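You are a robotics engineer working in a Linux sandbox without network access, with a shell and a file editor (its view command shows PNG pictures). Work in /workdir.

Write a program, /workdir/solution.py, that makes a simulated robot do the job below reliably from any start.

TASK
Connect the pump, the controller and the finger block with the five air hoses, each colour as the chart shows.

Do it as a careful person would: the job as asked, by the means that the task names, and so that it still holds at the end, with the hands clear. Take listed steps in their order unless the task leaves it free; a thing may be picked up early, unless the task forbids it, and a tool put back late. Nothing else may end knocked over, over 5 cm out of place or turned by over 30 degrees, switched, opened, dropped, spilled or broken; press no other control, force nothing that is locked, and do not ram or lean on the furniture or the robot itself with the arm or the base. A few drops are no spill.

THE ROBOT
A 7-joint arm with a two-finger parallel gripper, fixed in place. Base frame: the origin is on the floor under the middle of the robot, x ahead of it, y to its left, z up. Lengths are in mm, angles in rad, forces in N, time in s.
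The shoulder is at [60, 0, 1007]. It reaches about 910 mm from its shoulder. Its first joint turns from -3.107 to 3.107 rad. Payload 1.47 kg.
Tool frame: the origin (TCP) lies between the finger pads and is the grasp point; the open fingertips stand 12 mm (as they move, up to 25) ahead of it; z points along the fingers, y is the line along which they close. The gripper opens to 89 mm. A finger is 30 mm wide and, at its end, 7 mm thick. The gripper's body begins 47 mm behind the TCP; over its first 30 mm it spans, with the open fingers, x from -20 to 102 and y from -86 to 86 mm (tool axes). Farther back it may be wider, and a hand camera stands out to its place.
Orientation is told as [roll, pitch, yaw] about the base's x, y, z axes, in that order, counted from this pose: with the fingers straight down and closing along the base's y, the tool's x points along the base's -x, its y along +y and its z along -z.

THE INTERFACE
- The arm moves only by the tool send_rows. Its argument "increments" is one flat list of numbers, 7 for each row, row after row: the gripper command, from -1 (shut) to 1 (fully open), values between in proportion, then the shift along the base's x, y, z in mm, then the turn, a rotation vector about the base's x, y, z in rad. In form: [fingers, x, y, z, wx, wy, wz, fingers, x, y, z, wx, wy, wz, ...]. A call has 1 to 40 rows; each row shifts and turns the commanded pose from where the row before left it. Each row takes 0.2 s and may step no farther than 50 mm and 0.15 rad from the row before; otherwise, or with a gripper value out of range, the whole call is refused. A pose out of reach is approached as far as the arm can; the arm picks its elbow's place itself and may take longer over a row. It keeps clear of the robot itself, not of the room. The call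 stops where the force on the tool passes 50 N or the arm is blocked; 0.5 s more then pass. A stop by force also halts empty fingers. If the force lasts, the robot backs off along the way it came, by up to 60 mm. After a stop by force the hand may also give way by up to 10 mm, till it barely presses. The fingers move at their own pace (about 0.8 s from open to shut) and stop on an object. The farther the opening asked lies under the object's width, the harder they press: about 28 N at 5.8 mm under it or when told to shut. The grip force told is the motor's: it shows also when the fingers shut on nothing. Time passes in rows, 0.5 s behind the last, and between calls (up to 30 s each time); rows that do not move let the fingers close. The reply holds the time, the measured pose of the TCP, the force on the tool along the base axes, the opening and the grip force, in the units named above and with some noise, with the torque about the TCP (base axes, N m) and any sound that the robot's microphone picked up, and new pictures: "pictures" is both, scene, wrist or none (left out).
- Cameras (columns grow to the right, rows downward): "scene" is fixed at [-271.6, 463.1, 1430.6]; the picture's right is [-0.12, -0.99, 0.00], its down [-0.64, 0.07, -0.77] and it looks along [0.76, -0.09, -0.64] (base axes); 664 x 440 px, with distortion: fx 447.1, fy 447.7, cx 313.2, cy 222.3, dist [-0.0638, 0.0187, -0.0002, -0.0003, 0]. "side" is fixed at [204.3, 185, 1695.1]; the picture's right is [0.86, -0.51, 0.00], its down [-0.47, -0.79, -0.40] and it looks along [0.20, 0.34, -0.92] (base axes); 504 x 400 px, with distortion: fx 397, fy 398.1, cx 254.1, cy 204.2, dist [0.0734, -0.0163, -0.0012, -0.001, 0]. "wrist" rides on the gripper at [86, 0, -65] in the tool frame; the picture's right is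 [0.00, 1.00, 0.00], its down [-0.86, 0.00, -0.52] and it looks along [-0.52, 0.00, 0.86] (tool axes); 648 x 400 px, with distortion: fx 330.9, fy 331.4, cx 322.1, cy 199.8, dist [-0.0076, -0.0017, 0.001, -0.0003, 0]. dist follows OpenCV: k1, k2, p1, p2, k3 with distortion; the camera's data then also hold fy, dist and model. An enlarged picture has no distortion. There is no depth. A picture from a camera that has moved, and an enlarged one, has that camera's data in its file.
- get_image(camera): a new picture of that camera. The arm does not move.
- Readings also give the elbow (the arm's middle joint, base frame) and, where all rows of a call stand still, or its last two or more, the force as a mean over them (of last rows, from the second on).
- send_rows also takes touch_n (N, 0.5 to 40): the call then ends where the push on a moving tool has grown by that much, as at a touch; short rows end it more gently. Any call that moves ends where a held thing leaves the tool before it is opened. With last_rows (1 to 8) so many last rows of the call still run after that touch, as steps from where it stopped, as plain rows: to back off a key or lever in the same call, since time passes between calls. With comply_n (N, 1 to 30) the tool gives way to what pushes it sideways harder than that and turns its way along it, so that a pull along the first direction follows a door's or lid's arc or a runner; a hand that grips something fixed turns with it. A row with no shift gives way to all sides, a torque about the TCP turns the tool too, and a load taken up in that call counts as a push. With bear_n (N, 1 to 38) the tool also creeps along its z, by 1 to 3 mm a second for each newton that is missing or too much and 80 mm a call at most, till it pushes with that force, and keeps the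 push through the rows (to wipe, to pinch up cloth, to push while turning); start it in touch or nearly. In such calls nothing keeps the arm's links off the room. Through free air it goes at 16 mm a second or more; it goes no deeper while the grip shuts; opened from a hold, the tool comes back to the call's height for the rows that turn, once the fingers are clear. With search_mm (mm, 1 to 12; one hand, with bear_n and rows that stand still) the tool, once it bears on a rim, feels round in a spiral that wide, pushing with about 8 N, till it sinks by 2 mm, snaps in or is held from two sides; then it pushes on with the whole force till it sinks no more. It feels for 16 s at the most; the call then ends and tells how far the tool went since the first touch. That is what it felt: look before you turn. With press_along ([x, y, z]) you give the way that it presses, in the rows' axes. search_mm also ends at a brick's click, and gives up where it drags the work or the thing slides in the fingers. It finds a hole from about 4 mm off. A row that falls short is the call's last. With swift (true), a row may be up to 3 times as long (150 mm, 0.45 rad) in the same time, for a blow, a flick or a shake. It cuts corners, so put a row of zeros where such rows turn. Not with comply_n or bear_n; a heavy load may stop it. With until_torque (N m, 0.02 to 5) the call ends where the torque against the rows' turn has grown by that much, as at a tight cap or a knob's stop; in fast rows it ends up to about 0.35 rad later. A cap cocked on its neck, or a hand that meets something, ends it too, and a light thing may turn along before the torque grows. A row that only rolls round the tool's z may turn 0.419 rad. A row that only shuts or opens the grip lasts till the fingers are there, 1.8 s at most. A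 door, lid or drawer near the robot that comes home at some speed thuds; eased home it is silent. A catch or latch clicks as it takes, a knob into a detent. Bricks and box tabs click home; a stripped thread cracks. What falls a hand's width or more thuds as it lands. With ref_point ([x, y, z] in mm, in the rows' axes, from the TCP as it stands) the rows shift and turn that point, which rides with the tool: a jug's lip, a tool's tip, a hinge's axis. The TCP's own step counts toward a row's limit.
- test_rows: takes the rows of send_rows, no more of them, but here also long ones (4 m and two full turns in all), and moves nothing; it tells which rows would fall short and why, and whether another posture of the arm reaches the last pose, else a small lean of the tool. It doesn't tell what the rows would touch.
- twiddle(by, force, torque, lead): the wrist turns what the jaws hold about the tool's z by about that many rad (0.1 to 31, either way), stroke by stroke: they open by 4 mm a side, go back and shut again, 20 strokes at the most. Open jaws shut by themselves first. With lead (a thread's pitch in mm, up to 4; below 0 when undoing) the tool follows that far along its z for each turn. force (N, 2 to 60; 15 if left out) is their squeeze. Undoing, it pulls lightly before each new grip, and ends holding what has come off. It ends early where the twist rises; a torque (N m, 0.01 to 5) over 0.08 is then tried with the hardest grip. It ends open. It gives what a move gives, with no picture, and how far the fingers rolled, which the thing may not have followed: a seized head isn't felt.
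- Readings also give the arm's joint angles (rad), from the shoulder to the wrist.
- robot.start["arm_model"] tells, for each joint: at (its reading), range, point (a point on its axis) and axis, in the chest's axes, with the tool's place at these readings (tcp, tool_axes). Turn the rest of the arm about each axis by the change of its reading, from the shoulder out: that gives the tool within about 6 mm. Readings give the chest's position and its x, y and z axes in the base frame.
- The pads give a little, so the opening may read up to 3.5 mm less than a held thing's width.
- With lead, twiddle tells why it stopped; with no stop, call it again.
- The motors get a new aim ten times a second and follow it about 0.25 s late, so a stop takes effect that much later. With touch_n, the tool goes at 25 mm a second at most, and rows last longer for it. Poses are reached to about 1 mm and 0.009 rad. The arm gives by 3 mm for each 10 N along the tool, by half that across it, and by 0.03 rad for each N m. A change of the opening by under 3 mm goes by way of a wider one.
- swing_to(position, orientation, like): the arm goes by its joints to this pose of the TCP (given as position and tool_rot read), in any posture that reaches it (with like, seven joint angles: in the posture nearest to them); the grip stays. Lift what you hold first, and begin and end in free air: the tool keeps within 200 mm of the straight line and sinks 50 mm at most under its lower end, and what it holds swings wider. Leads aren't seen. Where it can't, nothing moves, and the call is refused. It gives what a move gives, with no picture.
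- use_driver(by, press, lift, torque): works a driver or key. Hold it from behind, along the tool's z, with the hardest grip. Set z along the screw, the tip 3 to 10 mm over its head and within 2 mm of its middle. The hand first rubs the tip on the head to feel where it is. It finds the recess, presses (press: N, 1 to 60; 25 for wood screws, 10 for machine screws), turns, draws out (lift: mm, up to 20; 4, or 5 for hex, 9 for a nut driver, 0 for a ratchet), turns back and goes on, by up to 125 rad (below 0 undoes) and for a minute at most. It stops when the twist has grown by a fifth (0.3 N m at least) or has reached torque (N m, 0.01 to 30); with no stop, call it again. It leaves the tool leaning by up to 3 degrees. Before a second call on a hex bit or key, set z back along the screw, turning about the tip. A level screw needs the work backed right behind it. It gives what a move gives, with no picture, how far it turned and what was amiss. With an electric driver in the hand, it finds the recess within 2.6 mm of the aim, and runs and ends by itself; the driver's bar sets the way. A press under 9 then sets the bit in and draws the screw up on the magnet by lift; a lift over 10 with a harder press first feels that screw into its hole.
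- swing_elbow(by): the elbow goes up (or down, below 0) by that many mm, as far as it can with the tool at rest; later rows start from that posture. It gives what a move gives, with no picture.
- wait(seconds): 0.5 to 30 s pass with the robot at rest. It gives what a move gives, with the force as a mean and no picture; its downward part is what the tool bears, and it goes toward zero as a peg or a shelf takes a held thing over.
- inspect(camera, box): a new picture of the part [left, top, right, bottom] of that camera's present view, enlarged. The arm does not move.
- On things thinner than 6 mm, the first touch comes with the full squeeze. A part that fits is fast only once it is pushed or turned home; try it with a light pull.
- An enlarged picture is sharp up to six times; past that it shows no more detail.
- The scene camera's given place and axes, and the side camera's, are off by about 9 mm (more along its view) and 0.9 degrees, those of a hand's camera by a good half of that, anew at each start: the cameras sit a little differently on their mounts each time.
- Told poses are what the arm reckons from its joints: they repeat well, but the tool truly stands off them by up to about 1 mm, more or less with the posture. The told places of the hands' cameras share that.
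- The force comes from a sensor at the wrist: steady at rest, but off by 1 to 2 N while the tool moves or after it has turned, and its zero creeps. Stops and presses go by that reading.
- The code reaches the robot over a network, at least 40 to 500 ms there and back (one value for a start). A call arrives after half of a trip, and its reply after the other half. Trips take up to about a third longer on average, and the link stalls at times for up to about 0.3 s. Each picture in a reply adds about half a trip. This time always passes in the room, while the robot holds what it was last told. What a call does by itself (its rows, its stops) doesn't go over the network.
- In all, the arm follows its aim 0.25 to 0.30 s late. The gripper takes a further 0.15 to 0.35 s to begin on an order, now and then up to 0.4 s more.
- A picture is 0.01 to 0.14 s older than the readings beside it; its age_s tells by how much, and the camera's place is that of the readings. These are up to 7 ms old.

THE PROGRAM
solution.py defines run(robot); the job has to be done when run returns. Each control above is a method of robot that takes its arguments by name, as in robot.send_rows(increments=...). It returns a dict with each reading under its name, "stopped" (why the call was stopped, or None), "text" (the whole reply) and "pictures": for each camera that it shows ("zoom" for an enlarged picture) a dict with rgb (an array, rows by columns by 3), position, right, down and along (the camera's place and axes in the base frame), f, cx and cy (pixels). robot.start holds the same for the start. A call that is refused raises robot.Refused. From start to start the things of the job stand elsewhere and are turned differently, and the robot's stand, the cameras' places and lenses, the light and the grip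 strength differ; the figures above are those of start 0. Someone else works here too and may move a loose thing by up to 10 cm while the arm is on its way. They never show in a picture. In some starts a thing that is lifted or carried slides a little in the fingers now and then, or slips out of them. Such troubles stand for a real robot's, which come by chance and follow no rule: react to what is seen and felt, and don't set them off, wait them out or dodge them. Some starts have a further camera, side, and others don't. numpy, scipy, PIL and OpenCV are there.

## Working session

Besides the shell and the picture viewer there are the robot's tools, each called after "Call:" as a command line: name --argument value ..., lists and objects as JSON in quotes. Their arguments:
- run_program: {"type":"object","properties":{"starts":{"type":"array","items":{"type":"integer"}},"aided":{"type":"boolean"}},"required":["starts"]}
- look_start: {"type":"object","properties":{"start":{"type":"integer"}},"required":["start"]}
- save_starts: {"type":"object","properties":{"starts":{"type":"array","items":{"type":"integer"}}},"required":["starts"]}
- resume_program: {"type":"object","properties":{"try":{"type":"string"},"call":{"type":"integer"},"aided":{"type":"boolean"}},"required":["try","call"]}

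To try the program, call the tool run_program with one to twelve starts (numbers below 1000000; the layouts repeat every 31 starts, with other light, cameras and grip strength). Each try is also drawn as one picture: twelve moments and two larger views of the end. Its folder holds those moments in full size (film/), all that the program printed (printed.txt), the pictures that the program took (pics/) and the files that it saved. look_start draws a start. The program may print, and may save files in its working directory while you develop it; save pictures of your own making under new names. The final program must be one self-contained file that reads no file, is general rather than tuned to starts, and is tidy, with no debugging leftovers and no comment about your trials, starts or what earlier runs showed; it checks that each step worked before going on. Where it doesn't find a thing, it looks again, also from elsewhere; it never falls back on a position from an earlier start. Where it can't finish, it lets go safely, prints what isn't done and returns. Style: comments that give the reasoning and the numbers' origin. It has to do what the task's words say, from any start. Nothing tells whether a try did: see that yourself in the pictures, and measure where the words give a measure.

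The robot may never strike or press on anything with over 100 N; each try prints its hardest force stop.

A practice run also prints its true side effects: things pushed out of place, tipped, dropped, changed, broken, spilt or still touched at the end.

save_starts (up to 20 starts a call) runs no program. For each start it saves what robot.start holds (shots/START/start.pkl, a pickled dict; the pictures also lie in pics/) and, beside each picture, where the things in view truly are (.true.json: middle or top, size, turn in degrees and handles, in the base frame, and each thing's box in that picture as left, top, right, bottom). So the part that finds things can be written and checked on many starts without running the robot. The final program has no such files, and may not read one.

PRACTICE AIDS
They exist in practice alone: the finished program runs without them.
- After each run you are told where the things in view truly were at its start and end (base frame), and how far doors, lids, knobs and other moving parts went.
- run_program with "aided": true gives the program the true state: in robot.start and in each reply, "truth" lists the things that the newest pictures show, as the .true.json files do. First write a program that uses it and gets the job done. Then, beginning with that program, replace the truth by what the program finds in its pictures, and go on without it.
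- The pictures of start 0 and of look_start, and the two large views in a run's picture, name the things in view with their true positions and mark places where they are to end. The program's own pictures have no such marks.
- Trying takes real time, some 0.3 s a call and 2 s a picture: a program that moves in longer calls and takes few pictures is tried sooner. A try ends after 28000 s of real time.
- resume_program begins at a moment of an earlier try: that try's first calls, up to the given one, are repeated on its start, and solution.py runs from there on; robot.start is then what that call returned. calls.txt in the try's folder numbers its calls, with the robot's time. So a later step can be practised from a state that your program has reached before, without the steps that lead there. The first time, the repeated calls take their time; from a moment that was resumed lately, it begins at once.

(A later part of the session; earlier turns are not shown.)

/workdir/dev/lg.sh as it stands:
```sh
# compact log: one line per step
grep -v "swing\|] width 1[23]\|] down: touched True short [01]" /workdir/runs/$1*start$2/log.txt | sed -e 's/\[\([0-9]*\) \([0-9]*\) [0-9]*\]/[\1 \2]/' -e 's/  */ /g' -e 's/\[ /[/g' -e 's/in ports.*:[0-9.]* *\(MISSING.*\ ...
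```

```bash
cd /workdir && cat dev/src/d_plugs.py dev/src/f_hand.py
```

```text
# ---------------------------------------------------------------- the plugs, as seen from above

# A plug's parts along its axis, counted from its middle: (rear end, front end, radius).
NOZZLE, BARREL, COLLAR = (12.5, 22.5, 3.0), (-14.5, 12.5, 6.5), (-22.5, -14.5, 4.0)
HOSE_RADIUS = 2.5
SEATED_DEPTH = 10.0    # the whole nozzle goes in
PLUG_MATCH = 0.25      # plugs match their pattern by 0.4 to 0.9, other things by less than 0.1


def plug_axes(heading, rise=0.0, roll=0.0):
    """Columns: towards the nozzle, to the left, up."""
    return Rotation.from_euler("xyz", [roll, -rise, heading + np.pi / 2]).as_matrix()


class Plug:
    """A plug's pose in the bench frame. Its heading is 0 when it points at the boxes; rise lifts the nozzle."""

    def __init__(self, colour, middle, heading=0.0, rise=0.0, score=0.0):
        self.colour, self.middle, self.score = colour, np.array(middle, float), score
        self.heading, self.rise = heading, rise
        self.axes = plug_axes(heading, rise)
        self.axis = self.axes[:, 0]

    @staticmethod
    def seated(colour, port):
        return Plug(colour, [PORT_U[port], SEATED_DEPTH - NOZZLE[1], PORT_H])

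    def along(self, distances):
        return self.middle + np.multiply.outer(distances, self.axis)

    def distance(self, points):
        """How far points are from the plug's surface."""
        offset = points - self.middle
        s = offset @ self.axis
        radial = np.linalg.norm(offset - s[..., None] * self.axis, axis=-1)
        return np.min([np.hypot(np.maximum(radial - radius, 0), np.maximum(np.maximum(rear - s, s - front), 0))
                       for rear, front, radius in (NOZZLE, BARREL, COLLAR)], axis=0)


class Sight:
    """A picture of the bench, in the bench frame, sorted into the five colours."""

    def __init__(self, view, bench):
        self.view = view = view.seen_from(bench.origin, bench.axes)
        rows, columns = view.rgb.shape[:2]
        ground = view.on_level(np.mgrid[:columns:8, :rows:8].T.reshape(-1, 2), 0)
        on_bench = (ground[:, 1] < 0) & (np.abs(ground[:, 0] - PORT_U.mean()) < 320)
        grey = np.median(view.rgb[::8, ::8].reshape(-1, 3)[on_bench | ~on_bench.any()], axis=0)
        balanced = cv2.GaussianBlur((view.rgb / np.maximum(grey, 1)).astype(np.float32), (0, 0), 0.6)
        colours = colour_maps(balanced)
        coloured = colours.max(2)

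        # The boxes and the black fingers hide the bench.
        face = np.r_[np.linspace([-40, 2, 0], [PORT_U[-1] + 40, 2, 0], 12),
                     np.linspace([PORT_U[-1] + 40, 2, BOX_H], [-40, 2, BOX_H], 12)]
        black = ((balanced.max(2) < 0.4) & (coloured < 0.5)).astype(np.float32)
        self.unhidden = 1 - cv2.morphologyEx(black, cv2.MORPH_OPEN, np.ones((15, 15)))
        self.open = cv2.fillPoly(self.unhidden.copy(), [view.project(face).astype(np.int32)], 0)

        # White is what is lighter than the bench around it, however unevenly that is lit. The
        # bench's light is a mean over about 18 mm that gives outliers less and less weight.
        light = balanced.min(2)
        small, plain = (cv2.resize(x, None, fx=0.25, fy=0.25, interpolation=cv2.INTER_AREA)
                        for x in (light, self.open * (coloured < 0.3)))
        blur, weight = 0.25 * 18 * view.focal[0] / view.place[2], plain
        for _ in range(4):
            around = cv2.GaussianBlur(small * weight, (0, 0), blur) / (cv2.GaussianBlur(weight, (0, 0), blur) + 1e-6)
            weight = plain / (1 + ((small / (around + 1e-3) - 1) / 0.05) ** 2)
        white = np.clip((light / (cv2.resize(around, (columns, rows)) + 1e-3) - 1.04) / 0.14, 0, 1) * (1 - coloured)
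        self.colours = np.dstack([colours, white]).astype(np.float32)
        self.others = [cv2.dilate(colours[..., [other for other in range(4) if other not in (colour, YELLOW)]].max(2),
                                  np.ones((2, 2))) for colour in range(len(COLOURS))]

    def outline(self, plug, margin):
        """A mask of the pixels that a plug covers."""
        mask = np.zeros(self.open.shape, np.uint8)
        ring = np.array([plug.axes @ [0, np.cos(a), np.sin(a)] for a in np.arange(12) * np.pi / 6])
        for rear, front, radius in (NOZZLE, BARREL, COLLAR):
            rims = plug.along([rear - margin, front + margin])[:, None] + (radius + margin) * ring
            cv2.fillConvexPoly(mask, cv2.convexHull(self.view.project(rims.reshape(-1, 3)).round().astype(np.int32)), 1)
        return mask > 0

    def unexplained(self, known):
        """The pixels that show the bench's surroundings, and none of the known plugs."""
        counts = self.open.copy()
        for plug in known:
            counts[self.outline(plug, 1.0)] = 0
        return counts

    def layers(self, colour, known=()):
        """What tells of one colour's plugs: that colour, brass, and whether the pixel counts.

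        Pixels that a known plug explains count no longer, and those of another colour's hose count little.
        """
        counts = self.unexplained(known) * (1 - 0.7 * self.others[colour])
        return np.dstack([self.colours[..., colour] * counts, self.colours[..., YELLOW] * counts, counts])


def plug_pattern(s, y, slant, colour):
    """How a plug looks at points s (along) and y (across) of the plane through its axis that faces the camera.

    slant is the cotangent of the angle between its axis and the way to the camera. The result weighs
    the layers of a Sight so that a perfect match sums up to 1 and a bare bench to less than 0.
    """
    def covers(rear, front, radius):
        bulge = abs(slant) * np.sqrt(np.maximum(radius ** 2 - y ** 2, 0))
        return (np.abs(y) < radius) & (s > rear - bulge) & (s < front + bulge)

    barrel, nozzle, collar = covers(*BARREL), covers(*NOZZLE), covers(*COLLAR)
    hose = covers(COLLAR[0] - 16, COLLAR[0], HOSE_RADIUS) & ~collar
    nozzle, collar = nozzle & (~barrel | (slant > 0)), collar & (~barrel | (slant < 0))
    body = barrel & ~nozzle & ~collar
    around = (np.abs(y) < BARREL[2] + 3) & (s > COLLAR[0] - 12) & (s < NOZZLE[1] + 4) & ~(body | hose | nozzle | collar)
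    around = around + 2.0 * ((np.abs(y) < HOSE_RADIUS) & (s > NOZZLE[1] + 3))
    # The hose tells front from rear; the nozzle lies in the shade, and white flanks are as dark as the bench.
    own = body * (1.0 - 0.8 * (colour == WHITE) * (np.abs(y) > 4.5)) + 1.5 * hose * (1.0 - 0.8 * (np.abs(y) > 1.5))
    brass = 2.0 * collar + 0.8 * nozzle
    # Neighbours may lie close by, so colour outside the plug counts only half against it.
    if colour == YELLOW:
        own, brass = own + (brass > 0), np.zeros_like(brass)
    weights = np.stack([2 * own - around - (brass > 0), 2 * brass - (colour != YELLOW) * (0.5 * around + own), -own - brass], -1)
    return (weights / (own + brass).sum()).astype(np.float32)


def fit_plug(plug, sights, layers, height_known=False):
    """Climb from a rough pose to the one that matches the pictures best."""
    s, y = (grid.ravel() for grid in np.mgrid[-40:36:1.0, -9:9.1:1.0])
    seeing = []
    for sight, layer in zip(sights, layers):
        sight_line = unit(sight.view.place - plug.middle)
        seen = sight.view.sample(layer, plug.along(np.linspace(-20, 20, 9)))[:, 2].mean()
        if seen > 0.3 and sight_line[2] > 0.55:
            slant = sight_line @ plug.axis / np.linalg.norm(np.cross(sight_line, plug.axis))
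            seeing.append((sight.view, layer, sight_line, plug_pattern(s, y, slant, plug.colour)))
    if not seeing:
        return Plug(plug.colour, plug.middle, plug.heading, plug.rise, -1.0)

    def match(pose):
        axis = heading_vector(pose[3] + np.pi / 2, pose[4])
        sums = sum((view.sample(layer, pose[:3] + np.outer(s, axis) + np.outer(y, unit(np.cross(axis, line))))
                    * weights).sum(0) for view, layer, line, weights in seeing)
        share = sums.sum() / max(0.1 * len(seeing) - 0.9 * sums[2], 0.9)    # of what could be seen
        # Unless the pictures say otherwise, it lies flat on the bench. Its hose cannot run into the boxes.
        return share - 0.002 * (pose[2] - BARREL[2]) - pose[4] ** 2 - 0.03 * max(pose[1] - 38 * axis[1], 0)

    pose = np.r_[plug.middle, plug.heading, plug.rise]
    stereo = len(seeing) > 1 and not height_known
    line = np.mean([line / line[2] for _, _, line, _ in seeing], axis=0)
    if not stereo and not height_known:    # one picture tells no height
        pose[:3] -= line * (pose[2] - BARREL[2])
    best = match(pose)
    for size in (2.0, 1.0, 0.5, 0.25):
        for _ in range(8):
            axis, before = heading_vector(pose[3] + np.pi / 2), best
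            moves = [np.r_[axis, 0, 0], np.r_[np.cross(axis, UP), 0, 0], np.r_[0, 0, 0, 0.06, 0]]
            if stereo:
                moves += [np.r_[line, 0, 0], np.r_[0, 0, 0, 0, 0.06]]
            for move, sign in itertools.product(moves, (size, -size)):
                trial = pose + sign * move
                trial[2] = max(trial[2], BARREL[2] + 13 * abs(trial[4]))
                score = match(trial)
                if score > best:
                    pose, best = trial, score
            if best == before:
                break
    return Plug(plug.colour, pose[:3], wrap(pose[3]), pose[4], best)


def depth_in_port(sights, colour, port):
    """How deep a plug of this colour sits in a port, or None if none does."""
    s, y = (grid.ravel() for grid in np.mgrid[-34:8:1.0, -9:9.1:1.0])    # the front end may be hidden
    depths, scores = np.arange(0, SEATED_DEPTH + 3.1, 0.5), []
    plug = Plug.seated(colour, port)
    for sight in sights:
        line = unit(sight.view.place - plug.middle)
        if line[2] > 0.55 and sight.view.sample(sight.unhidden, plug.along(np.arange(-30, 6, 3))).mean() > 0.8:
            layer = np.dstack([sight.colours[..., colour], sight.colours[..., YELLOW], np.ones_like(sight.open)])
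            weights = plug_pattern(s, y, line[1] / np.hypot(line[0], line[2]), colour)
            points = plug.along(np.add.outer(depths - SEATED_DEPTH, s)) + np.outer(y, unit(np.cross(plug.axis, line)))
            scores.append((sight.view.sample(layer * sight.unhidden[..., None], points) * weights).sum((1, 2)))
    scores = np.median(scores, axis=0) if scores else np.zeros(1)
    return depths[scores.argmax()] if scores.max() > 0.05 else None    # an empty port scores about -0.8


def find_plugs(sights, colour, count, known, region):
    """Up to so many loose plugs of a colour within a region (u and f from, to), the best match first."""
    cell, half = 2.0, 18
    u, f = np.meshgrid(np.arange(*region[:2], cell), np.arange(*region[2:], cell))
    x, y = np.meshgrid(*[np.arange(-half, half + 1) * cell] * 2)
    headings = np.arange(-np.pi, np.pi, np.pi / 12)
    patterns = [plug_pattern(y * np.cos(a) - x * np.sin(a), x * np.cos(a) + y * np.sin(a), 0.3, colour) for a in headings]
    found, least = [], PLUG_MATCH + 0.2 * (colour == YELLOW)    # two strands of yellow hose look much like a plug

    def best_at(heights, layers):
        rough = []
        for height in heights:
            plan = sum(sight.view.sample(layer, np.dstack([u, f, np.full_like(u, height)]))
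                       for sight, layer in zip(sights, layers))
            plan = cv2.copyMakeBorder(plan / np.maximum(plan[..., 2:], 1), *[half] * 4, cv2.BORDER_CONSTANT)
            for heading, pattern in zip(headings, patterns):
                _, score, _, (column, row) = cv2.minMaxLoc(cv2.matchTemplate(plan, pattern, cv2.TM_CCORR))
                rough.append(Plug(colour, [u[row, column], f[row, column], height], heading, 0.0, score))
        tried = []
        for plug in sorted(rough, key=lambda plug: -plug.score):
            if len(tried) < 3 and all(np.linalg.norm(plug.along(15) - other.along(15)) > 14 for other in tried):
                tried.append(plug)
        best = max((fit_plug(plug, sights, layers) for plug in tried), key=lambda plug: plug.score)
        turned = fit_plug(Plug(colour, best.along(BARREL[0] + BARREL[1]), best.heading + np.pi, -best.rise), sights, layers)
        return max(best, turned, key=lambda plug: plug.score)

    while len(found) < count:
        layers = [sight.layers(colour, [*known, *found]) for sight in sights]
        best = best_at((7.0, 16.0), layers)    # on the bench, or on top of another plug
        if best.score < least:
            best = best_at((26.0, 37.0, 48.0, 59.0), layers)    # caught on the hoses of seated plugs
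        if best.score < least:
            break
        found.append(best)
    return found


# ---------------------------------------------------------------- the held plug and its port, close up

def circle(at, radius, span, count):
    """Points and tangents of an arc round the x axis, span to either side of its top."""
    angles = np.radians(np.linspace(-span, span, count))
    return np.array([[(at, radius * np.sin(a), radius * np.cos(a)), (0, np.cos(a), -np.sin(a))] for a in angles])


def fit_edges(view, place, axes, edges, ranges, spread):
    """Lay a model's edges on those of a picture. Gives its place, its axes and the match (0 to 1).

    The model may shift along the line of sight, to the left and up in the picture, tilt and turn.
    ranges are the values of these five to try first; spread is how far each is expected to be off.
    """
    line = unit(place - view.place)
    left = unit(axes[:, 1] - line * (line @ axes[:, 1]))
    shifts = np.array([line, left, np.cross(line, left)])
    points = edges[:, 0] @ axes.T
    tangents = unit(view.project(place + points + 0.1 * edges[:, 1] @ axes.T) - view.project(place + points))
    scale = view.focal[0] / np.linalg.norm(place - view.place)    # pixels a mm

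    def matches(slopes, changes):
        turns = Rotation.from_rotvec(changes[:, 3:] @ axes[:, 1:].T).as_matrix()
        slope = view.sample(slopes, (place + changes[:, :3] @ shifts)[:, None] + points @ turns.transpose(0, 2, 1))
        across = slope[..., :3] * tangents[:, 1:] - slope[..., 3:] * tangents[:, :1]
        return np.tanh(np.linalg.norm(across, axis=-1)).mean(1) - 0.01 * ((changes / spread) ** 2).sum(1)

    changes = np.array(list(itertools.product(*ranges)), float)
    steps = np.array(list(itertools.product(*[(-1, 0, 1) if len(tried) > 1 else (0,) for tried in ranges])))
    for blur in (0.35, 0.18, 0.1):    # mm
        image = cv2.GaussianBlur(np.sqrt(view.rgb.astype(np.float32)), (0, 0), blur * scale)
        slopes = np.dstack(np.gradient(image, axis=(1, 0))) * np.float32(blur * scale)
        scores = np.concatenate([matches(slopes, part) for part in np.array_split(changes, len(changes) // 3000 + 1)])
        best = changes[scores.argmax()]
        for size in (1.0, 1.0, 1.0, 0.5, 0.5, 0.5, 0.25, 0.25):
            changes = best + steps * size * blur * np.array([4, 1, 1, 0.08, 0.05])
            scores = matches(slopes, changes)
            best = changes[scores.argmax()]
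    return place + best[:3] @ shifts, Rotation.from_rotvec(best[3:] @ axes[:, 1:].T).as_matrix() @ axes, scores.max()


def find_held_plug(view, middle, axes):
    """The pose of the plug between the fingers, from where it is expected.

    The camera sees it from behind: the rims of the collar and the barrel.
    The rims' sizes give its distance, the space between them its tilt.
    """
    sides = [[(s, side * COLLAR[2], 0), (1, 0, 0)] for side in (-1, 1) for s in np.linspace(COLLAR[0] + 1, COLLAR[1], 5)]
    # The barrel's ends are chamfered by 0.8 mm, the collar's by 0.3 mm.
    edges = np.r_[circle(BARREL[1] - 0.8, BARREL[2], 70, 24), circle(BARREL[0], BARREL[2] - 0.8, 125, 36),
                  circle(COLLAR[1], COLLAR[2], 70, 12), circle(COLLAR[0], COLLAR[2] - 0.3, 120, 24), sides]
    edges[:, 0, 0] -= BARREL[0]    # tilting about the barrel's rear end keeps the fit's values apart
    ranges = (np.arange(-9, 10, 3), np.arange(-1.5, 2, 0.75), np.arange(-7, 7.1, 0.5), np.arange(-0.39, 0.4, 0.03), (-0.01, 0.01))
    rear, axes, match = fit_edges(view, middle + BARREL[0] * axes[:, 0], axes, edges, ranges, [6, 2, 5, 0.25, 0.03])
    return rear - BARREL[0] * axes[:, 0], axes, match


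def find_port(view, port):
    """The middle of a port in the bench frame, from the rims of its hole and of its ring."""
    edges = np.r_[circle(0, 3.5, 174, 30), circle(0, 9.0, 45, 12)]
    across = np.arange(-4, 4.1, 0.4)
    place, _, match = fit_edges(view, np.array([PORT_U[port], 0, PORT_H]), plug_axes(0.0), edges,
                                ((0,), across, across, (0,), (0,)), [1, 2, 2, 1, 1])
    return place + (place - view.place) * place[1] / (view.place[1] - place[1]), match
```

```bash
cd /workdir && cat dev/src/e_grasp.py
```

```text
# ---------------------------------------------------------------- room for the fingers

REGION = (-180.0, 620.0, -300.0, 0.0)    # u and f, from and to: where plugs can lie
CELL = 1.5
LEVELS = np.array([2.5, 6, 10, 14, 19, 25, 32, 39, 46])    # heights at which hoses are looked for
FINGER_REACH = 23.6    # fingertips ahead of the TCP when nearly shut, by touching the bench
# The hand leans back, or its body would meet the soft fingers that stand on the finger block.
LEAN, LEAST_LEAN, MOST_LEAN = -0.21, -0.15, -0.42
GRIP_AT = -12.0        # TCP along the plug: the pads then stop 4 mm short of the box
HOSE_LENGTH = 660      # at the most
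DRAG_LIFT = 16.0       # a hose is drawn this high, so that the fingertips pass over lying plugs


@functools.lru_cache(maxsize=None)
def hand_points(opening):
    """Points on the undersides of the gripper, in the tool frame: fingertips, the gap between them, the rest."""
    def block(xs, ys, zs):
        return [(x, side * y, z) for x in xs for y in ys for z in zs for side in (-1, 1)]

    inner = opening / 2
    tips = block(np.linspace(-15, 15, 11), inner + np.linspace(0, 7, 4), [FINGER_REACH])
    gap = block(np.linspace(-12, 15, 10), np.arange(1, inner, 2), [FINGER_REACH])
    rest = block([-15, 15], [inner, inner + 7], np.linspace(15, -16, 5))
    rest += block(np.linspace(-8, 8, 5), [inner + 10, inner + 13], [15, 0, -16])
    for z in np.linspace(-20, -47, 8):    # the linkage flares out
        rest += block(np.linspace(-18, 18, 5), [0, np.interp(-z, [18, 47], [inner + 13, 58])], [z])
    rest += block(np.linspace(-20, 102, 14), [0, 12, 25, 40], [-47])
    rest += block([-20, 0, 20], [66], [-70]) + block([-58], [0, 30], [-83, -118])
    return np.array(tips), np.array(gap), np.array(rest)


def map_values(values, points):
    """Values of a map over the bench (its last two axes) at these points."""
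    column = np.clip(np.rint((points[..., 0] - REGION[0]) / CELL).astype(int), 0, values.shape[-1] - 1)
    row = np.clip(np.rint((points[..., 1] - REGION[2]) / CELL).astype(int), 0, values.shape[-2] - 1)
    return values[..., row, column]


class Scene:
    """The loose plugs, and where hoses run, from several pictures."""

    def __init__(self, sights, chart, seated):
        self.sights = sights
        self.seated = [Plug.seated(chart[port], port) for port in seated]
        self.loose = []
        for colour in (0, 2, 3, WHITE, YELLOW):    # the harder ones last, when more is explained
            count = 2 - sum(plug.colour == colour for plug in self.seated)
            self.loose += find_plugs(sights, colour, count, self.seated + self.loose, REGION)

        # A hose can only be where all pictures that see the place show its colour.
        u, f = np.meshgrid(np.arange(*REGION[:2], CELL), np.arange(REGION[2], 90, CELL))
        self.cells = np.dstack([u, f, np.zeros_like(u)])
        self.hoses = np.zeros((len(COLOURS), len(LEVELS), *u.shape), np.float32)
        images = []
        for sight in sights:
            counts = sight.unexplained(self.seated + self.loose)[..., None]
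            images.append(np.dstack([(1 - sight.colours) * counts, counts]))
        front = f[:, 0] < -2
        for level, height in enumerate(LEVELS):
            seen = np.array([sight.view.sample(image, self.cells[front] + height * UP)
                             for sight, image in zip(sights, images)])
            enough = seen[..., -1].sum(0) > (1.5 if level else 0.5)    # one picture tells no height
            self.hoses[:, level, front] = np.moveaxis(1 - seen[..., :-1].max(0), -1, 0) * enough

    def trace_hose(self, plug, length=150):
        """Points 6 mm apart along the hose that leaves a plug, as far as it can be followed."""
        shown = gaussian_filter(self.hoses[plug.colour], (0, 0.8, 0.8))
        paths, gains = plug.along([[COLLAR[0]]]), np.ones((1, 1))
        headings, scores = np.array([plug.heading - np.pi / 2]), np.zeros(1)
        levels = np.abs(LEVELS - plug.middle[2]).argmin(keepdims=True)
        turns, climbs = (grid.ravel() for grid in np.meshgrid(np.linspace(-0.4, 0.4, 9), [-1, 0, 1]))
        for _ in range(length // 6):    # a beam search, which bridges the gaps where other hoses cross
            headings = np.add.outer(headings, turns).ravel()
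            levels = np.clip(np.add.outer(levels, climbs).ravel(), 0, len(LEVELS) - 1)
            paths, gains = np.repeat(paths, len(turns), axis=0), np.repeat(gains, len(turns), axis=0)
            ends = np.c_[paths[:, -1, :2] + 6 * np.c_[np.cos(headings), np.sin(headings)], LEVELS[levels]]
            new = (np.linalg.norm((paths[:, :-2] - ends[:, None]) * [1, 1, 0.3], axis=2) > 6).all(1)
            gain = map_values(shown, ends)[levels, np.arange(len(ends))] * new
            scores = np.add.outer(scores, -2 * turns ** 2 - 0.15 * np.abs(climbs)).ravel() + gain - 0.03 * levels
            order = np.argsort(-scores)
            _, firsts = np.unique(np.c_[ends[:, :2] // CELL, levels][order], axis=0, return_index=True)
            kept = order[np.sort(firsts)[:150]]
            paths, gains = np.concatenate([paths, ends[:, None]], axis=1)[kept], np.c_[gains, gain][kept]
            headings, levels, scores = headings[kept], levels[kept], scores[kept]
        return paths[0, :np.cumsum(gains[0] - 0.3).argmax() + 1]

    def lying_over(self, plug):
        """The colours of the hoses that lie over a plug's half of its own: they hide it where they cross."""
        path = self.trace_hose(plug, HOSE_LENGTH // 2)
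        shown = map_values(self.hoses.max(1), np.linspace(path[:-1], path[1:], 4).reshape(-1, 3)) > 0.6
        return set(np.flatnonzero((shown & ~shown[plug.colour]).sum(1) > 2))

    def lost_ends(self):
        """For each plug that does not show: a stand-in at the place to which its hose can be followed."""
        ends = []
        for plug in self.seated + self.loose:
            if sum(other.colour == plug.colour for other in self.seated + self.loose) == 1:
                path = self.trace_hose(plug, HOSE_LENGTH)
                path = path[:np.argmax(np.r_[path[:, 0], np.inf] > BENCH_END + 20)]
                if len(path) > 12:
                    way = unit((path[-1] - path[-5]) * [1, 1, 0])
                    ends.append(Plug(plug.colour, path[-1] - COLLAR[0] * way, np.arctan2(-way[0], way[1])))
        return ends


class Room:
    """Heights of what stands in the hand's way, but for one plug and for a stretch of its hose."""

    def __init__(self, scene, but=None, but_hose=None):
        u, f = scene.cells[..., 0], scene.cells[..., 1]
        self.solid = []
        for margin in (1.0, 3.5):
            top = np.where((f > -margin) & (u > -50) & (u < PORT_U[-1] + 50), BOX_H + margin, -99.0)
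            top[(f > 25 - margin) & (np.abs(u - PORT_U[8]) < 65)] = 190    # the soft fingers
            for plug in scene.seated + scene.loose:
                if plug is not but:
                    near = (np.abs(u - plug.middle[0]) < 30) & (np.abs(f - plug.middle[1]) < 30)
                    covered = plug.distance(scene.cells[near] + plug.middle[2] * UP) < margin
                    top[near] = np.maximum(top[near], np.where(covered, plug.middle[2] + BARREL[2], -99.0))
            self.solid.append(top)
        filled = scene.hoses > 0.6
        if but_hose is not None:
            colour, path = but_hose
            own = cv2.polylines(np.zeros(u.shape, np.uint8), [((path[:, :2] - REGION[::2]) / CELL).round().astype(np.int32)],
                                False, 1, round(11 / CELL))
            filled[colour, :, own > 0] = False
        self.hose_top = (filled.any(0) * (LEVELS + HOSE_RADIUS)[:, None, None]).max(0)

    def cost(self, place, axes, opening):
        """How awkward it is to come down to a pose: 0 if all is clear, about 1 with a hose in the way."""
        tips, gap, rest = (place + points @ axes.T for points in hand_points(opening))
        points = np.r_[tips, gap, rest]
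        if (map_values(self.solid[0], points) > points[:, 2]).any():
            return np.inf
        between = map_values(self.hose_top, gap) - gap[:, 2].min()
        return (0.1 * np.sqrt((map_values(self.solid[1], points) > points[:, 2]).sum())
                + 3.0 * np.mean(map_values(self.hose_top, tips) > tips[:, 2])
                + 1.0 * np.mean(map_values(self.hose_top, rest) > rest[:, 2])
                + 1.5 * np.mean(between > 0) + 4.0 * np.mean(between > 12))


class Grasp:
    """A pose of the tool in the bench frame, for gripping a thing whose middle is at target."""

    def __init__(self, target, frame, lean, along, side, opening):
        self.target, self.opening, self.cost = target, opening, 0.0
        self.axes = frame @ tool_axes(0, lean, 0)
        # The fingertips go 7 mm under the thing's middle, or to 1 mm over the bench.
        self.tip_height = max(1.0, target[2] - 7)
        place = target + frame @ [along, side, 0]
        lowest = (place + hand_points(opening)[0] @ self.axes.T)[:, 2].min()
        self.place = place + frame[:, 2] * (self.tip_height - lowest) / frame[2, 2]
        self.bite = (target - self.place - self.axes @ [15, 0, FINGER_REACH]) @ frame[:, 2]

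    def shunned(self, failed):
        return sum(0.6 * np.exp(-np.linalg.norm(self.place - other.place) / 5) for other in failed)


def barrel_grasps(scene, plug, failed=()):
    """For each twist of the hand against a plug the grasp on its barrel that keeps best clear; the best first."""
    room, found = Room(scene, plug), []
    for twist in (0, -0.12, 0.12, -0.3, 0.3, -0.5, 0.5):
        choices = []
        for opening, side, roll in itertools.product((26, 22, 18, 34, 38), (0, -2, 2, -4, 4), (0, -0.15, 0.15)):
            # The closing fingers turn the plug into line, if they get down on both sides of it.
            slack = opening / 2 - abs(side) - BARREL[2] - 15 * abs(np.sin(twist))
            if 2 <= slack < 10:
                grasp = Grasp(plug.middle, plug_axes(plug.heading + twist, 0.0, roll), LEAN, GRIP_AT, side, opening)
                grasp.cost = (room.cost(grasp.place, grasp.axes, opening) + grasp.shunned(failed)
                              + 0.5 * abs(twist) + abs(roll) + 0.02 * abs(side) + 0.15 / slack + 0.003 * opening)
                choices += [grasp] * bool(grasp.bite > 2.5 and grasp.cost < np.inf)
        found += sorted(choices, key=lambda grasp: grasp.cost)[:1]
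    return sorted(found, key=lambda grasp: grasp.cost)


def hose_grasps(scene, plug, path, failed=()):
    """Grasps on the hose behind a plug, the best first."""
    room, found = Room(scene, None, (plug.colour, path)), []
    for i in range(3, len(path) - 2):
        stretch = path[i - 2:i + 3]
        ahead = stretch[0] - stretch[-1]
        frame = plug_axes(np.arctan2(-ahead[0], ahead[1]))
        middle = np.r_[stretch[:, :2].mean(0), stretch[:, 2].min()]
        choices = []
        for opening, side in ((18, 0), (18, -3), (18, 3), (13, 0)):
            grasp = Grasp(middle, frame, -0.06, -1.5, side, opening)
            grasp.cost = (2 * room.cost(grasp.place, grasp.axes, opening) + grasp.shunned(failed)
                          + 0.02 * abs(side) + 0.5 / opening + 0.004 * 6 * i)
            choices.append(grasp)
        if middle[0] < BENCH_END - 15:
            found.append(min(choices, key=lambda grasp: grasp.cost))
    return sorted((grasp for grasp in found if grasp.cost < np.inf), key=lambda grasp: grasp.cost)


# ---------------------------------------------------------------- the order of the work

def covering(plug, port, drifts=(0.0,)):
    """From 0 to 1: how badly a plug in this port would be in the way of gripping a loose plug.

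    The hand needs 24 mm beside a seated plug, and is at ease with 38. The loose one may yet drift.
    """
    lane = np.add.outer(plug.along([-15, 10])[:, 0], drifts)
    return float(np.clip((38 - max(lane.min() - PORT_U[port], PORT_U[port] - lane.max())) / 16, 0, 1)) ** 2


def crowds(other, plug):
    """Whether another plug lies where a finger has to go."""
    return other is not plug and other.distance(plug.along(np.linspace(-19, 8, 7))).min() < 17


def falling(plug, partner):
    """From 0 to 1: the risk that a plug slides off the bench while its hose's other end goes to a port.

    The hose is stiff enough to push it along its own axis, by up to 80 % of the other end's way forward.
    """
    pushed = 0.8 * max(-partner.middle[1], 0) * max(plug.axis[0], 0)
    return float(np.clip((plug.middle[0] + pushed - BENCH_END + 55) / 40, 0, 1))


def plan_order(scene, chart, seated, first_cost):
    """The plug and port to do next, such that seated plugs come to cover the fewest loose ones.

    A search over all orders, and over both ways round for each hose.
    """
    loose, ports = scene.loose, [port for port in range(10) if port not in seated]
    over = [scene.lying_over(plug) for plug in loose]
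    crowding = [[crowds(other, plug) for other in loose] for plug in loose]
    partners = [[j for j, other in enumerate(loose) if other.colour == plug.colour and j != i] for i, plug in enumerate(loose)]

    @functools.lru_cache(maxsize=None)
    def cover(i, port, partner_port, waited):
        # Each step may nudge a loose plug a little. When its hose's other end is lifted, the loop
        # springs open by about 15 mm, and the plug follows a carry towards its own side a little.
        drifts, distance = [-2.0 * waited, 2.0 * waited], -loose[i].middle[1]
        if partner_port is not None:
            other = loose[partners[i][0]].middle
            outward = np.sign(loose[i].middle[0] - other[0])
            drifts.append(outward * (15 + 0.15 * max(outward * (PORT_U[partner_port] - other[0]), 0)))
            distance += 0.4 * other[1]
        elif port in seated and distance > 70:    # this plug's hose is there to be seen
            return min(first_cost[i], 1.0) / 1.5
        # Far from the boxes only the seated plug's hose may come to lie in the way.
        return covering(loose[i], port, drifts) * np.interp(distance, [55, 140], [1, 0.35])

    @functools.lru_cache(maxsize=None)
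    def rest(left, filled):
        best = (np.inf if left else 0.0, None, None)
        # An end that waits for its turn wanders along the boxes, so finish a hose soon.
        waiting = 0.06 * sum(not any(j in left for j in partners[i]) for i in left)
        for i in left:
            plug = loose[i]
            own = next((port for port in filled if chart[port] == plug.colour), None)
            if filled:
                trouble = (max(0.1, *(1.5 * cover(i, port, own, min(len(filled), 4)) for port in (*filled, *seated)))
                           + 0.7 * any(crowding[i][j] for j in left))
            else:
                trouble = first_cost[i]
            trouble += waiting + sum(2 * falling(loose[j], plug) for j in partners[i] if j in left)
            first_end = any(j in left for j in partners[i])
            free = [port for port in ports if chart[port] == plug.colour and port not in filled]
            for port in free:
                # A long carry swings the hose about, and with it the loose hoses that lie on it.
                way = abs(PORT_U[port] - plug.middle[0]) / 200
                cost = trouble + (0.3 if first_end else 0.05) * way ** 2
                cost += 0.3 * (0.3 + way) * any(loose[j].colour in over[i] for j in left)
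                # Ends that change sides twist the loop, which then hooks other hoses.
                if first_end and (plug.middle[0] < loose[partners[i][0]].middle[0]) != (port == free[0]):
                    cost += 0.4
                cost += rest(left - {i}, filled | {port})[0]
                best = min(best, (cost, i, port), key=lambda choice: choice[0])
        return best

    _, i, port = rest(frozenset(range(len(loose))), frozenset())
    return loose[i], port


def lying_cost(scene, room, plug, moved, chart, coming):
    """How bad a place it is for a plug to be moved to. coming are the ports that are about to be filled."""
    grasp = Grasp(moved.middle, moved.axes, LEAN, GRIP_AT, 0, 26)
    others = [other for other in scene.loose if other is not plug]
    if not (-130 < moved.middle[0] < BENCH_END - 20 and moved.middle[1] > -240):
        return np.inf
    return (min(room.cost(grasp.place, grasp.axes, 26), 3.0)
            + 1.5 * any(crowds(moved, other) or crowds(other, moved) for other in others)
            + 3.0 * max((covering(moved, port) for port in coming), default=0)
            + 0.4 * max(covering(moved, port) for port in range(10) if chart[port] != plug.colour)
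            + sum(falling(moved, other) for other in others if other.colour == plug.colour)
            + sum((plug.middle[0] < other.middle[0]) != (moved.middle[0] < other.middle[0])    # a twisted loop
                  for other in others if other.colour == plug.colour)
            + 0.3 * moved.heading ** 2)


def parking_place(scene, plug, chart, coming, heading=0.0, near=None):
    """Where best to lay a plug that is gripped by its barrel: near where it lay, or near another place."""
    room = Room(scene, plug, (plug.colour, scene.trace_hose(plug)))
    near = plug.middle if near is None else near
    places = [Plug(plug.colour, [u, f, BARREL[2]], heading) for u in np.arange(-100, BENCH_END - 25, 5)
              for f in np.clip(near[1] + np.array([0, -25, -50, 25]), -170, -45) if abs(u - near[0]) < 200]
    return min(places, key=lambda moved: lying_cost(scene, room, plug, moved, chart, coming)
               + 0.003 * np.linalg.norm(moved.middle - near))


def after_drag(plug, pivot, grip, shift):
    """Where a plug comes to rest when its hose is gripped, moved by shift, and let go.

    The hose is springy. It straightens from its loop through the place where it was let go, and takes
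    back a third of a move along itself, or the first 40 mm if it was pressing the plug against a box.
    """
    strand, length = unit((grip + shift - pivot) * [1, 1, 0]), np.linalg.norm(plug.middle - grip)
    back = np.linalg.norm(grip - pivot) - np.linalg.norm(grip + shift - pivot)
    length += max(back / 3, min(back, 40) if plug.along(NOZZLE[1])[1] > -6 else -np.inf)
    middle = grip + shift + length * strand
    middle[1:] = min(middle[1], -NOZZLE[1] - 1), BARREL[2]
    return Plug(plug.colour, middle, np.arctan2(-strand[0], strand[1]))


def best_drag(scene, plug, chart, coming, failed, shortest):
    """The cost, the grasp on its hose and the shift of the hand that best draw a plug clear, or None."""
    path = scene.trace_hose(plug, 220)
    pivot = plug.middle + 270 * unit(path[-1] - plug.middle)    # the loop, half the hose's length away
    room = Room(scene, plug, (plug.colour, path))
    partners = [other for other in scene.seated + scene.loose
                if other.colour == plug.colour and np.linalg.norm(other.middle - plug.middle) > 1]
    best = (np.inf, None, None)
    for grasp in hose_grasps(scene, plug, path[:26], failed)[:5]:
        back = np.arctan2(*(grasp.target - plug.middle)[1::-1])
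        across = heading_vector(back + np.pi / 2)
        inward = sum(np.sign(across @ (other.middle - plug.middle)) for other in partners)
        for turn, distance in itertools.product(np.radians(np.arange(-100, 101, 20)), (30, 40, 50, 65, 80, 100, 125, 150)):
            shift = distance * heading_vector(back + turn)
            hand = grasp.place + shift
            # A move that closes the loop tends to spring back.
            cost = grasp.cost + 0.003 * distance + 0.5 * max(inward * np.sin(turn), 0)
            if distance < shortest or cost > best[0] or hand[1] < REGION[2] or hand[0] > BENCH_END - 15:
                continue
            cost += np.mean([lying_cost(scene, room, plug, after_drag(plug, pivot, grasp.target, shift + error * across),
                                        chart, coming) for error in np.array([-1, 0, 1]) * (3 + 0.04 * distance)])
            if cost < best[0]:
                cost += 0.5 * max(room.cost(grasp.place + share * shift + DRAG_LIFT * UP, grasp.axes, 6)
                                  for share in np.linspace(0.2, 1, 5))
                cost += 0.5 * min(room.cost(hand + 4 * UP, grasp.axes, 13), 2.0)
                best = min(best, (cost, grasp, shift), key=lambda drag: drag[0])
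    return best if best[1] else None
```

Call:
run_program --starts '[97,99,102]'

```text
start 97: the program ran to its end; ended at 725 s after 311 calls; force stops 0; side effects: none; picture: runs/017_start97/film.png
truly, at the start (base frame, mm): red air hose middle [185.0, 349.0, 744.0]; red hose plug middle [304.0, 411.0, 746.0], turned -71.0 degrees; red hose plug middle [317.0, 391.0, 746.0], turned -66.0 degrees; yellow air hose middle [142.0, 394.0, 744.0]; yellow hose plug middle [233.0, 498.0, 746.0], turned -51.0 degrees; yellow hose plug middle [258.0, 464.0, 746.0], turned -48.0 degrees; blue air hose middle [484.0, 150.0, 743.0]; blue hose plug middle [576.0, 238.0, 749.0], turned -62.0 degrees; blue hose plug middle [569.0, 257.0, 746.0], turned -31.0 degrees; green air hose middle [290.0, 328.0, 743.0]; green hose plug middle [400.0, 409.0, 746.0], turned -63.0 degrees; green hose plug middle [421.0, 368.0, 746.0], turned -63.0 degrees; white air hose middle [465.0, 195.0, 746.0]; white hose plug middle [460.0, 333.0, 746.0], turned -3.0 degrees; white hose plug middle [485.0, 328.0, 746.0], turned 0.0 degrees
truly, at the end (base frame, mm): red air hose middle [238.0, 444.0, 763.0]; red hose plug middle [277.0, 590.0, 785.0], turned -45.0 degrees; red hose plug middle [374.0, 492.0, 784.0], turned -46.0 degrees; yellow air hose middle [251.0, 434.0, 763.0]; yellow hose plug middle [308.0, 559.0, 784.0], turned -46.0 degrees; yellow hose plug middle [404.0, 462.0, 784.0], turned -45.0 degrees; blue air hose middle [436.0, 256.0, 766.0]; blue hose plug middle [439.0, 426.0, 785.0], turned -44.0 degrees; blue hose plug middle [592.0, 274.0, 785.0], turned -45.0 degrees; green air hose middle [450.0, 242.0, 765.0]; green hose plug middle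 [470.0, 397.0, 785.0], turned -45.0 degrees; green hose plug middle [622.0, 245.0, 785.0], turned -46.0 degrees; white air hose middle [455.0, 235.0, 762.0]; white hose plug middle [561.0, 302.0, 784.0], turned -45.0 degrees; white hose plug middle [499.0, 368.0, 785.0], turned -45.0 degrees; hose chart middle [655.0, 554.0, 956.0], turned -47.0 degrees
All ten plugs are in their ports.

start 99: the program ran to its end; ended at 512 s after 223 calls; force stops 0; side effects: none; picture: runs/017_start99/film.png
truly, at the start (base frame, mm): red air hose middle [193.0, 362.0, 743.0]; red hose plug middle [297.0, 452.0, 746.0], turned -58.0 degrees; red hose plug middle [321.0, 413.0, 746.0], turned -58.0 degrees; yellow air hose middle [171.0, 479.0, 743.0]; yellow hose plug middle [245.0, 595.0, 746.0], turned -42.0 degrees; yellow hose plug middle [279.0, 564.0, 746.0], turned -42.0 degrees; blue air hose middle [441.0, 97.0, 743.0]; blue hose plug middle [505.0, 219.0, 746.0], turned -37.0 degrees; blue hose plug middle [541.0, 192.0, 746.0], turned -37.0 degrees; green air hose middle [301.0, 338.0, 743.0]; green hose plug middle [374.0, 458.0, 746.0], turned -54.0 degrees; green hose plug middle [401.0, 420.0, 746.0], turned -54.0 degrees; white air hose middle [426.0, 206.0, 743.0]; white hose plug middle [480.0, 332.0, 746.0], turned -33.0 degrees; white hose plug middle [519.0, 307.0, 746.0], turned -33.0 degrees
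truly, at the end (base frame, mm): red air hose middle [240.0, 456.0, 764.0]; red hose plug middle [375.0, 492.0, 785.0], turned -45.0 degrees; red hose plug middle [277.0, 590.0, 785.0], turned -44.0 degrees; yellow air hose middle [262.0, 419.0, 762.0]; yellow hose plug middle [308.0, 559.0, 784.0], turned -45.0 degrees; yellow hose plug middle [405.0, 463.0, 784.0], turned -45.0 degrees; blue air hose middle [450.0, 250.0, 763.0]; blue hose plug middle [440.0, 426.0, 785.0], turned -44.0 degrees; blue hose plug middle [593.0, 275.0, 785.0], turned -45.0 degrees; green air hose middle [469.0, 248.0, 767.0]; green hose plug middle [622.0, 245.0, 785.0], turned -47.0 degrees; green hose plug middle [470.0, 397.0, 785.0], turned -44.0 degrees; white air hose middle [432.0, 248.0, 761.0]; white hose plug middle [499.0, 368.0, 784.0], turned -45.0 degrees; white hose plug middle [563.0, 304.0, 785.0], turned -45.0 degrees; vent riser middle [55.0, 692.0, 775.0], turned -45.0 degrees
All ten plugs are in their ports.

start 102: the program ran to its end; ended at 614 s after 259 calls; force stops 0; side effects: none; picture: runs/017_start102/film.png
truly, at the start (base frame, mm): red air hose middle [158.0, 503.0, 743.0]; red hose plug middle [268.0, 586.0, 746.0], turned -62.0 degrees; red hose plug middle [289.0, 545.0, 746.0], turned -62.0 degrees; yellow air hose middle [80.0, 617.0, 743.0]; yellow hose plug middle [193.0, 695.0, 746.0], turned -65.0 degrees; yellow hose plug middle [213.0, 653.0, 746.0], turned -65.0 degrees; blue air hose middle [392.0, 280.0, 743.0]; blue hose plug middle [501.0, 364.0, 746.0], turned -62.0 degrees; blue hose plug middle [522.0, 324.0, 746.0], turned -62.0 degrees; green air hose middle [260.0, 454.0, 743.0]; green hose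 plug middle [360.0, 548.0, 746.0], turned -56.0 degrees; green hose plug middle [385.0, 510.0, 746.0], turned -56.0 degrees; white air hose middle [239.0, 317.0, 743.0]; white hose plug middle [307.0, 436.0, 746.0], turned -39.0 degrees; white hose plug middle [343.0, 407.0, 746.0], turned -39.0 degrees
truly, at the end (base frame, mm): red air hose middle [209.0, 546.0, 762.0]; red hose plug middle [241.0, 697.0, 785.0], turned -45.0 degrees; red hose plug middle [339.0, 598.0, 784.0], turned -45.0 degrees; yellow air hose middle [219.0, 535.0, 763.0]; yellow hose plug middle [272.0, 665.0, 785.0], turned -45.0 degrees; yellow hose plug middle [369.0, 569.0, 784.0], turned -46.0 degrees; blue air hose middle [402.0, 361.0, 764.0]; blue hose plug middle [405.0, 533.0, 784.0], turned -45.0 degrees; blue hose plug middle [557.0, 381.0, 785.0], turned -45.0 degrees; green air hose middle [415.0, 348.0, 766.0]; green hose plug middle [434.0, 504.0, 784.0], turned -45.0 degrees; green hose plug middle [586.0, 351.0, 785.0], turned -46.0 degrees; white air hose middle [401.0, 349.0, 761.0]; white hose plug middle [464.0, 474.0, 785.0], turned -45.0 degrees; white hose plug middle [527.0, 410.0, 784.0], turned -45.0 degrees; hose chart middle [585.0, 667.0, 956.0], turned -40.0 degrees
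All ten plugs are in their ports.
```

```bash
cd /workdir; for s in 97 99 102; do sh dev/lg2.sh 017 $s | cut -c1-220; done; cat dev/lg2.sh
```

```text
[14 31] r169,-125,-21°:inf r147,-120,-26°:inf g216,-52,-18°:0.11 g259,-67,-18°:0.11 b442,-41,13°:inf b462,-47,-16°:inf w332,-51,45°:0.55 w311,-65,42°:0.62 y76,-115,-3°:0.10 y35,-109,-5°:0.10
[14 31] == drag red by [-27. -13. 0.] at [129. -156. 2.] cost 0.27 | width 4.4
[30 69] r166,-131,-23°:0.13 r123,-133,-30°:0.10 g216,-52,-18°:0.10 g260,-66,-18°:0.11 b442,-41,13°:inf b461,-48,-16°:inf w333,-51,44°:0.53 w311,-65,42°:0.51 y76,-114,-3°:0.10 y35,-109,-5°:0.10
[30 69] == drag blue by [-18. -46. 0.] at [440. -121. 2.] cost 0.96 | width 4.4
[46 107] r166,-131,-23°:0.10 r123,-132,-30°:0.10 g216,-52,-18°:0.11 g259,-67,-18°:0.11 b436,-94,-18°^15:0.19 b437,-67,6°:inf w336,-57,27°:0.58 w313,-67,26°:0.58 y76,-114,-3°:0.10 y34,-109,-5°:0.11
[46 107] == blue 436 -> B | short 1.0 bite 7.0 [0.5 -0.4 1. ] | slid -0.05099999878061827 5.970462441456043
[62 152] == green 259 -> C OK
[80 199] == green 224 -> 2 OK
[99 250] == blue 437 -> B OK
[119 295] == blue 372 -> 1 OK
[139 342] == yellow 35 -> VAC OK
[158 388] r166,-131,-23°:0.10 r133,-112,-30°:0.10 w336,-57,27°:0.55 w313,-66,22°:0.68 y94,-93,-5°:0.10
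[158 388] == white 313 -> A | STOP stopped in row 8: the held thing left the tool
[180 433] == press in A 5.0 | push 6.8 [] True | push 8.6 [] True | pull 9.1 N, back 0.4
[195 466] == white 333 -> 3 OK
[215 511] == red 133 -> AIR OK
[234 555] r186,-113,-50°:0.10 y137,-64,-33°:0.10
[234 555] == park red 186 -> [140. -138. 6.] -0.0
[252 598] r184,-132,-58°:0.10 y140,-61,-38°:0.11
[252 598] == park red 184 -> [140. -132. 6.] -0.0
[269 639] == yellow 140 -> V OK
[289 682] r194,-79,-39°:0.40
[289 682] == red 194 -> P | short 2.7 bite 5.9 [-0.2 0.7 2.7] OK | end

[14 32] == green 209 -> 2 OK
[34 80] == blue 424 -> 1 OK
[52 128] == blue 469 -> B OK
[72 174] == green 162 -> C OK
[90 218] r157,-106,-13°:0.10 r112,-96,-13°:0.10 w326,-50,12°:0.11 w371,-40,12°:0.11 y-25,-32,3°:0.10 y21,-29,3°:0.10
[90 218] == park red 157 -> [145. -106. 6.] -0.0
[105 256] == yellow 21 -> V OK
[123 300] == yellow -24 -> VAC OK
[142 345] == red 146 -> AIR OK
[162 388] == red 104 -> P OK
[182 429] == white 326 -> 3 OK
[201 467] w373,-19,12°:0.10
[201 467] == white 373 -> A OK | end

[12 26] r97,-72,-17°:0.11 r141,-85,-17°:0.10 g234,-41,-11°:0.13 g189,-32,-11°:0.10 b462,-76,-18°:0.10 b418,-63,-17°:0.10 w276,-145,6°:0.11 w230,-150,6°:0.13 y-33,-47,-20°:0.10 y11,-63,-20°:0.10
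[12 26] == park blue 418 -> [365. -63. 6.] -0.0
[27 69] r97,-71,-17°:0.11 r141,-85,-17°:0.13 g189,-32,-11°:0.11 g234,-41,-12°:0.10 b365,-63,0°:0.14 b463,-76,-19°:0.11 w230,-149,7°:0.13 w276,-145,7°:0.11 y-33,-48,-20°:0.11 y10,-63,-20°:0.10
[27 69] == white 276 -> A-0.07 | TEXT row 2 (row 2: the arm is stretched; short by 32.0 mm and 0.0 rad)
[35 95] == blue 463 -> B OK
[55 141] r97,-72,-17°:0.10 r141,-85,-18°:0.10 g234,-41,-12°:0.14 g189,-32,-11°:0.11 b356,-48,18°:0.11 w276,-145,6°:0.46 w230,-150,6°:0.11 y-33,-47,-20°:0.10 y11,-63,-21°:0.10
[55 141] == white 276 -> A-0.05
[63 164] r97,-72,-17°:0.14 r141,-85,-18°:0.10 g189,-32,-11°:0.11 g234,-41,-12°:0.11 b355,-48,18°:0.11 w231,-150,5°:0.15 w276,-145,5°:0.60 y-33,-48,-19°:0.11 y10,-64,-20°:0.14
[63 164] == white 231 -> A-0.13 | TEXT row 8 (row 8: the arm is stretched; short by 45.0 mm and 0.052 rad)
[71 188] r97,-72,-17°:0.10 r141,-85,-18°:0.11 g234,-41,-11°:0.11 g189,-32,-11°:0.11 b356,-48,18°:0.13 w276,-145,6°:0.58 w230,-150,6°:0.50 y-33,-47,-20°:0.10 y10,-63,-20°:0.11
[71 188] == white 276 -> A-0.28 | TEXT row 2 (row 2: the arm is stretched; short by 40.0 mm and 0.0 rad)
[79 212] == white 276 -> A OK
[97 259] == white 237 -> 3 OK
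[116 308] r141,-85,-17°:0.10 r97,-72,-17°:0.11 g234,-41,-12°:0.11 g189,-33,-11°:0.10 b355,-47,18°:0.13 y-33,-48,-19°:0.10 y11,-63,-20°:0.11
[116 308] == green 234 -> C | touch [-0.1 0.8 -1. ] [-0.1 -0.3 -0.3] OK
[140 360] == green 211 -> 2 OK
[160 404] == blue 355 -> 1 OK
[180 447] == yellow 11 -> V OK
[201 495] == yellow -34 -> VAC OK
[219 534] == red 141 -> P OK
[237 571] r93,-30,-9°:0.11
[237 571] == red 93 -> AIR OK | end
# very compact log: only steps and oddities
sh /workdir/dev/lg.sh $1 $2 900 | sed -e 's/ | hov [0-9.]* [0-9.]*//' -e 's/ | held \[[^]]*\] \[[^]]*\] 0.[6-9][0-9] [0-9.]*//g' -e 's/ | touch \[[^ ]* [2-5][^]]*\] \[[^]]*\]//g' -e 's/ | push [0-9.]* \[snap\] [A-Za-z]* | pull [-0-9.]* N, back [-0-9.]*/ OK/' -e 's/ | push [0-9.]* \[\] True//' -e 's/; the commanded pose is now the measured one//' -e 's/down: touched [A-Za-z]* //' -e 's/ | short -*0.[0-9] bite [0-9.]* \[[^]]*\]//' -e 's/out of reach, approached as far as the arm can: //'| awk -v all=$3 '/°/{prev=$0;next} {if ((all || $0 !~ /-> [A-Z0-9]* OK$/) && prev) print prev; prev=""; print}' | cut -c1-260
```

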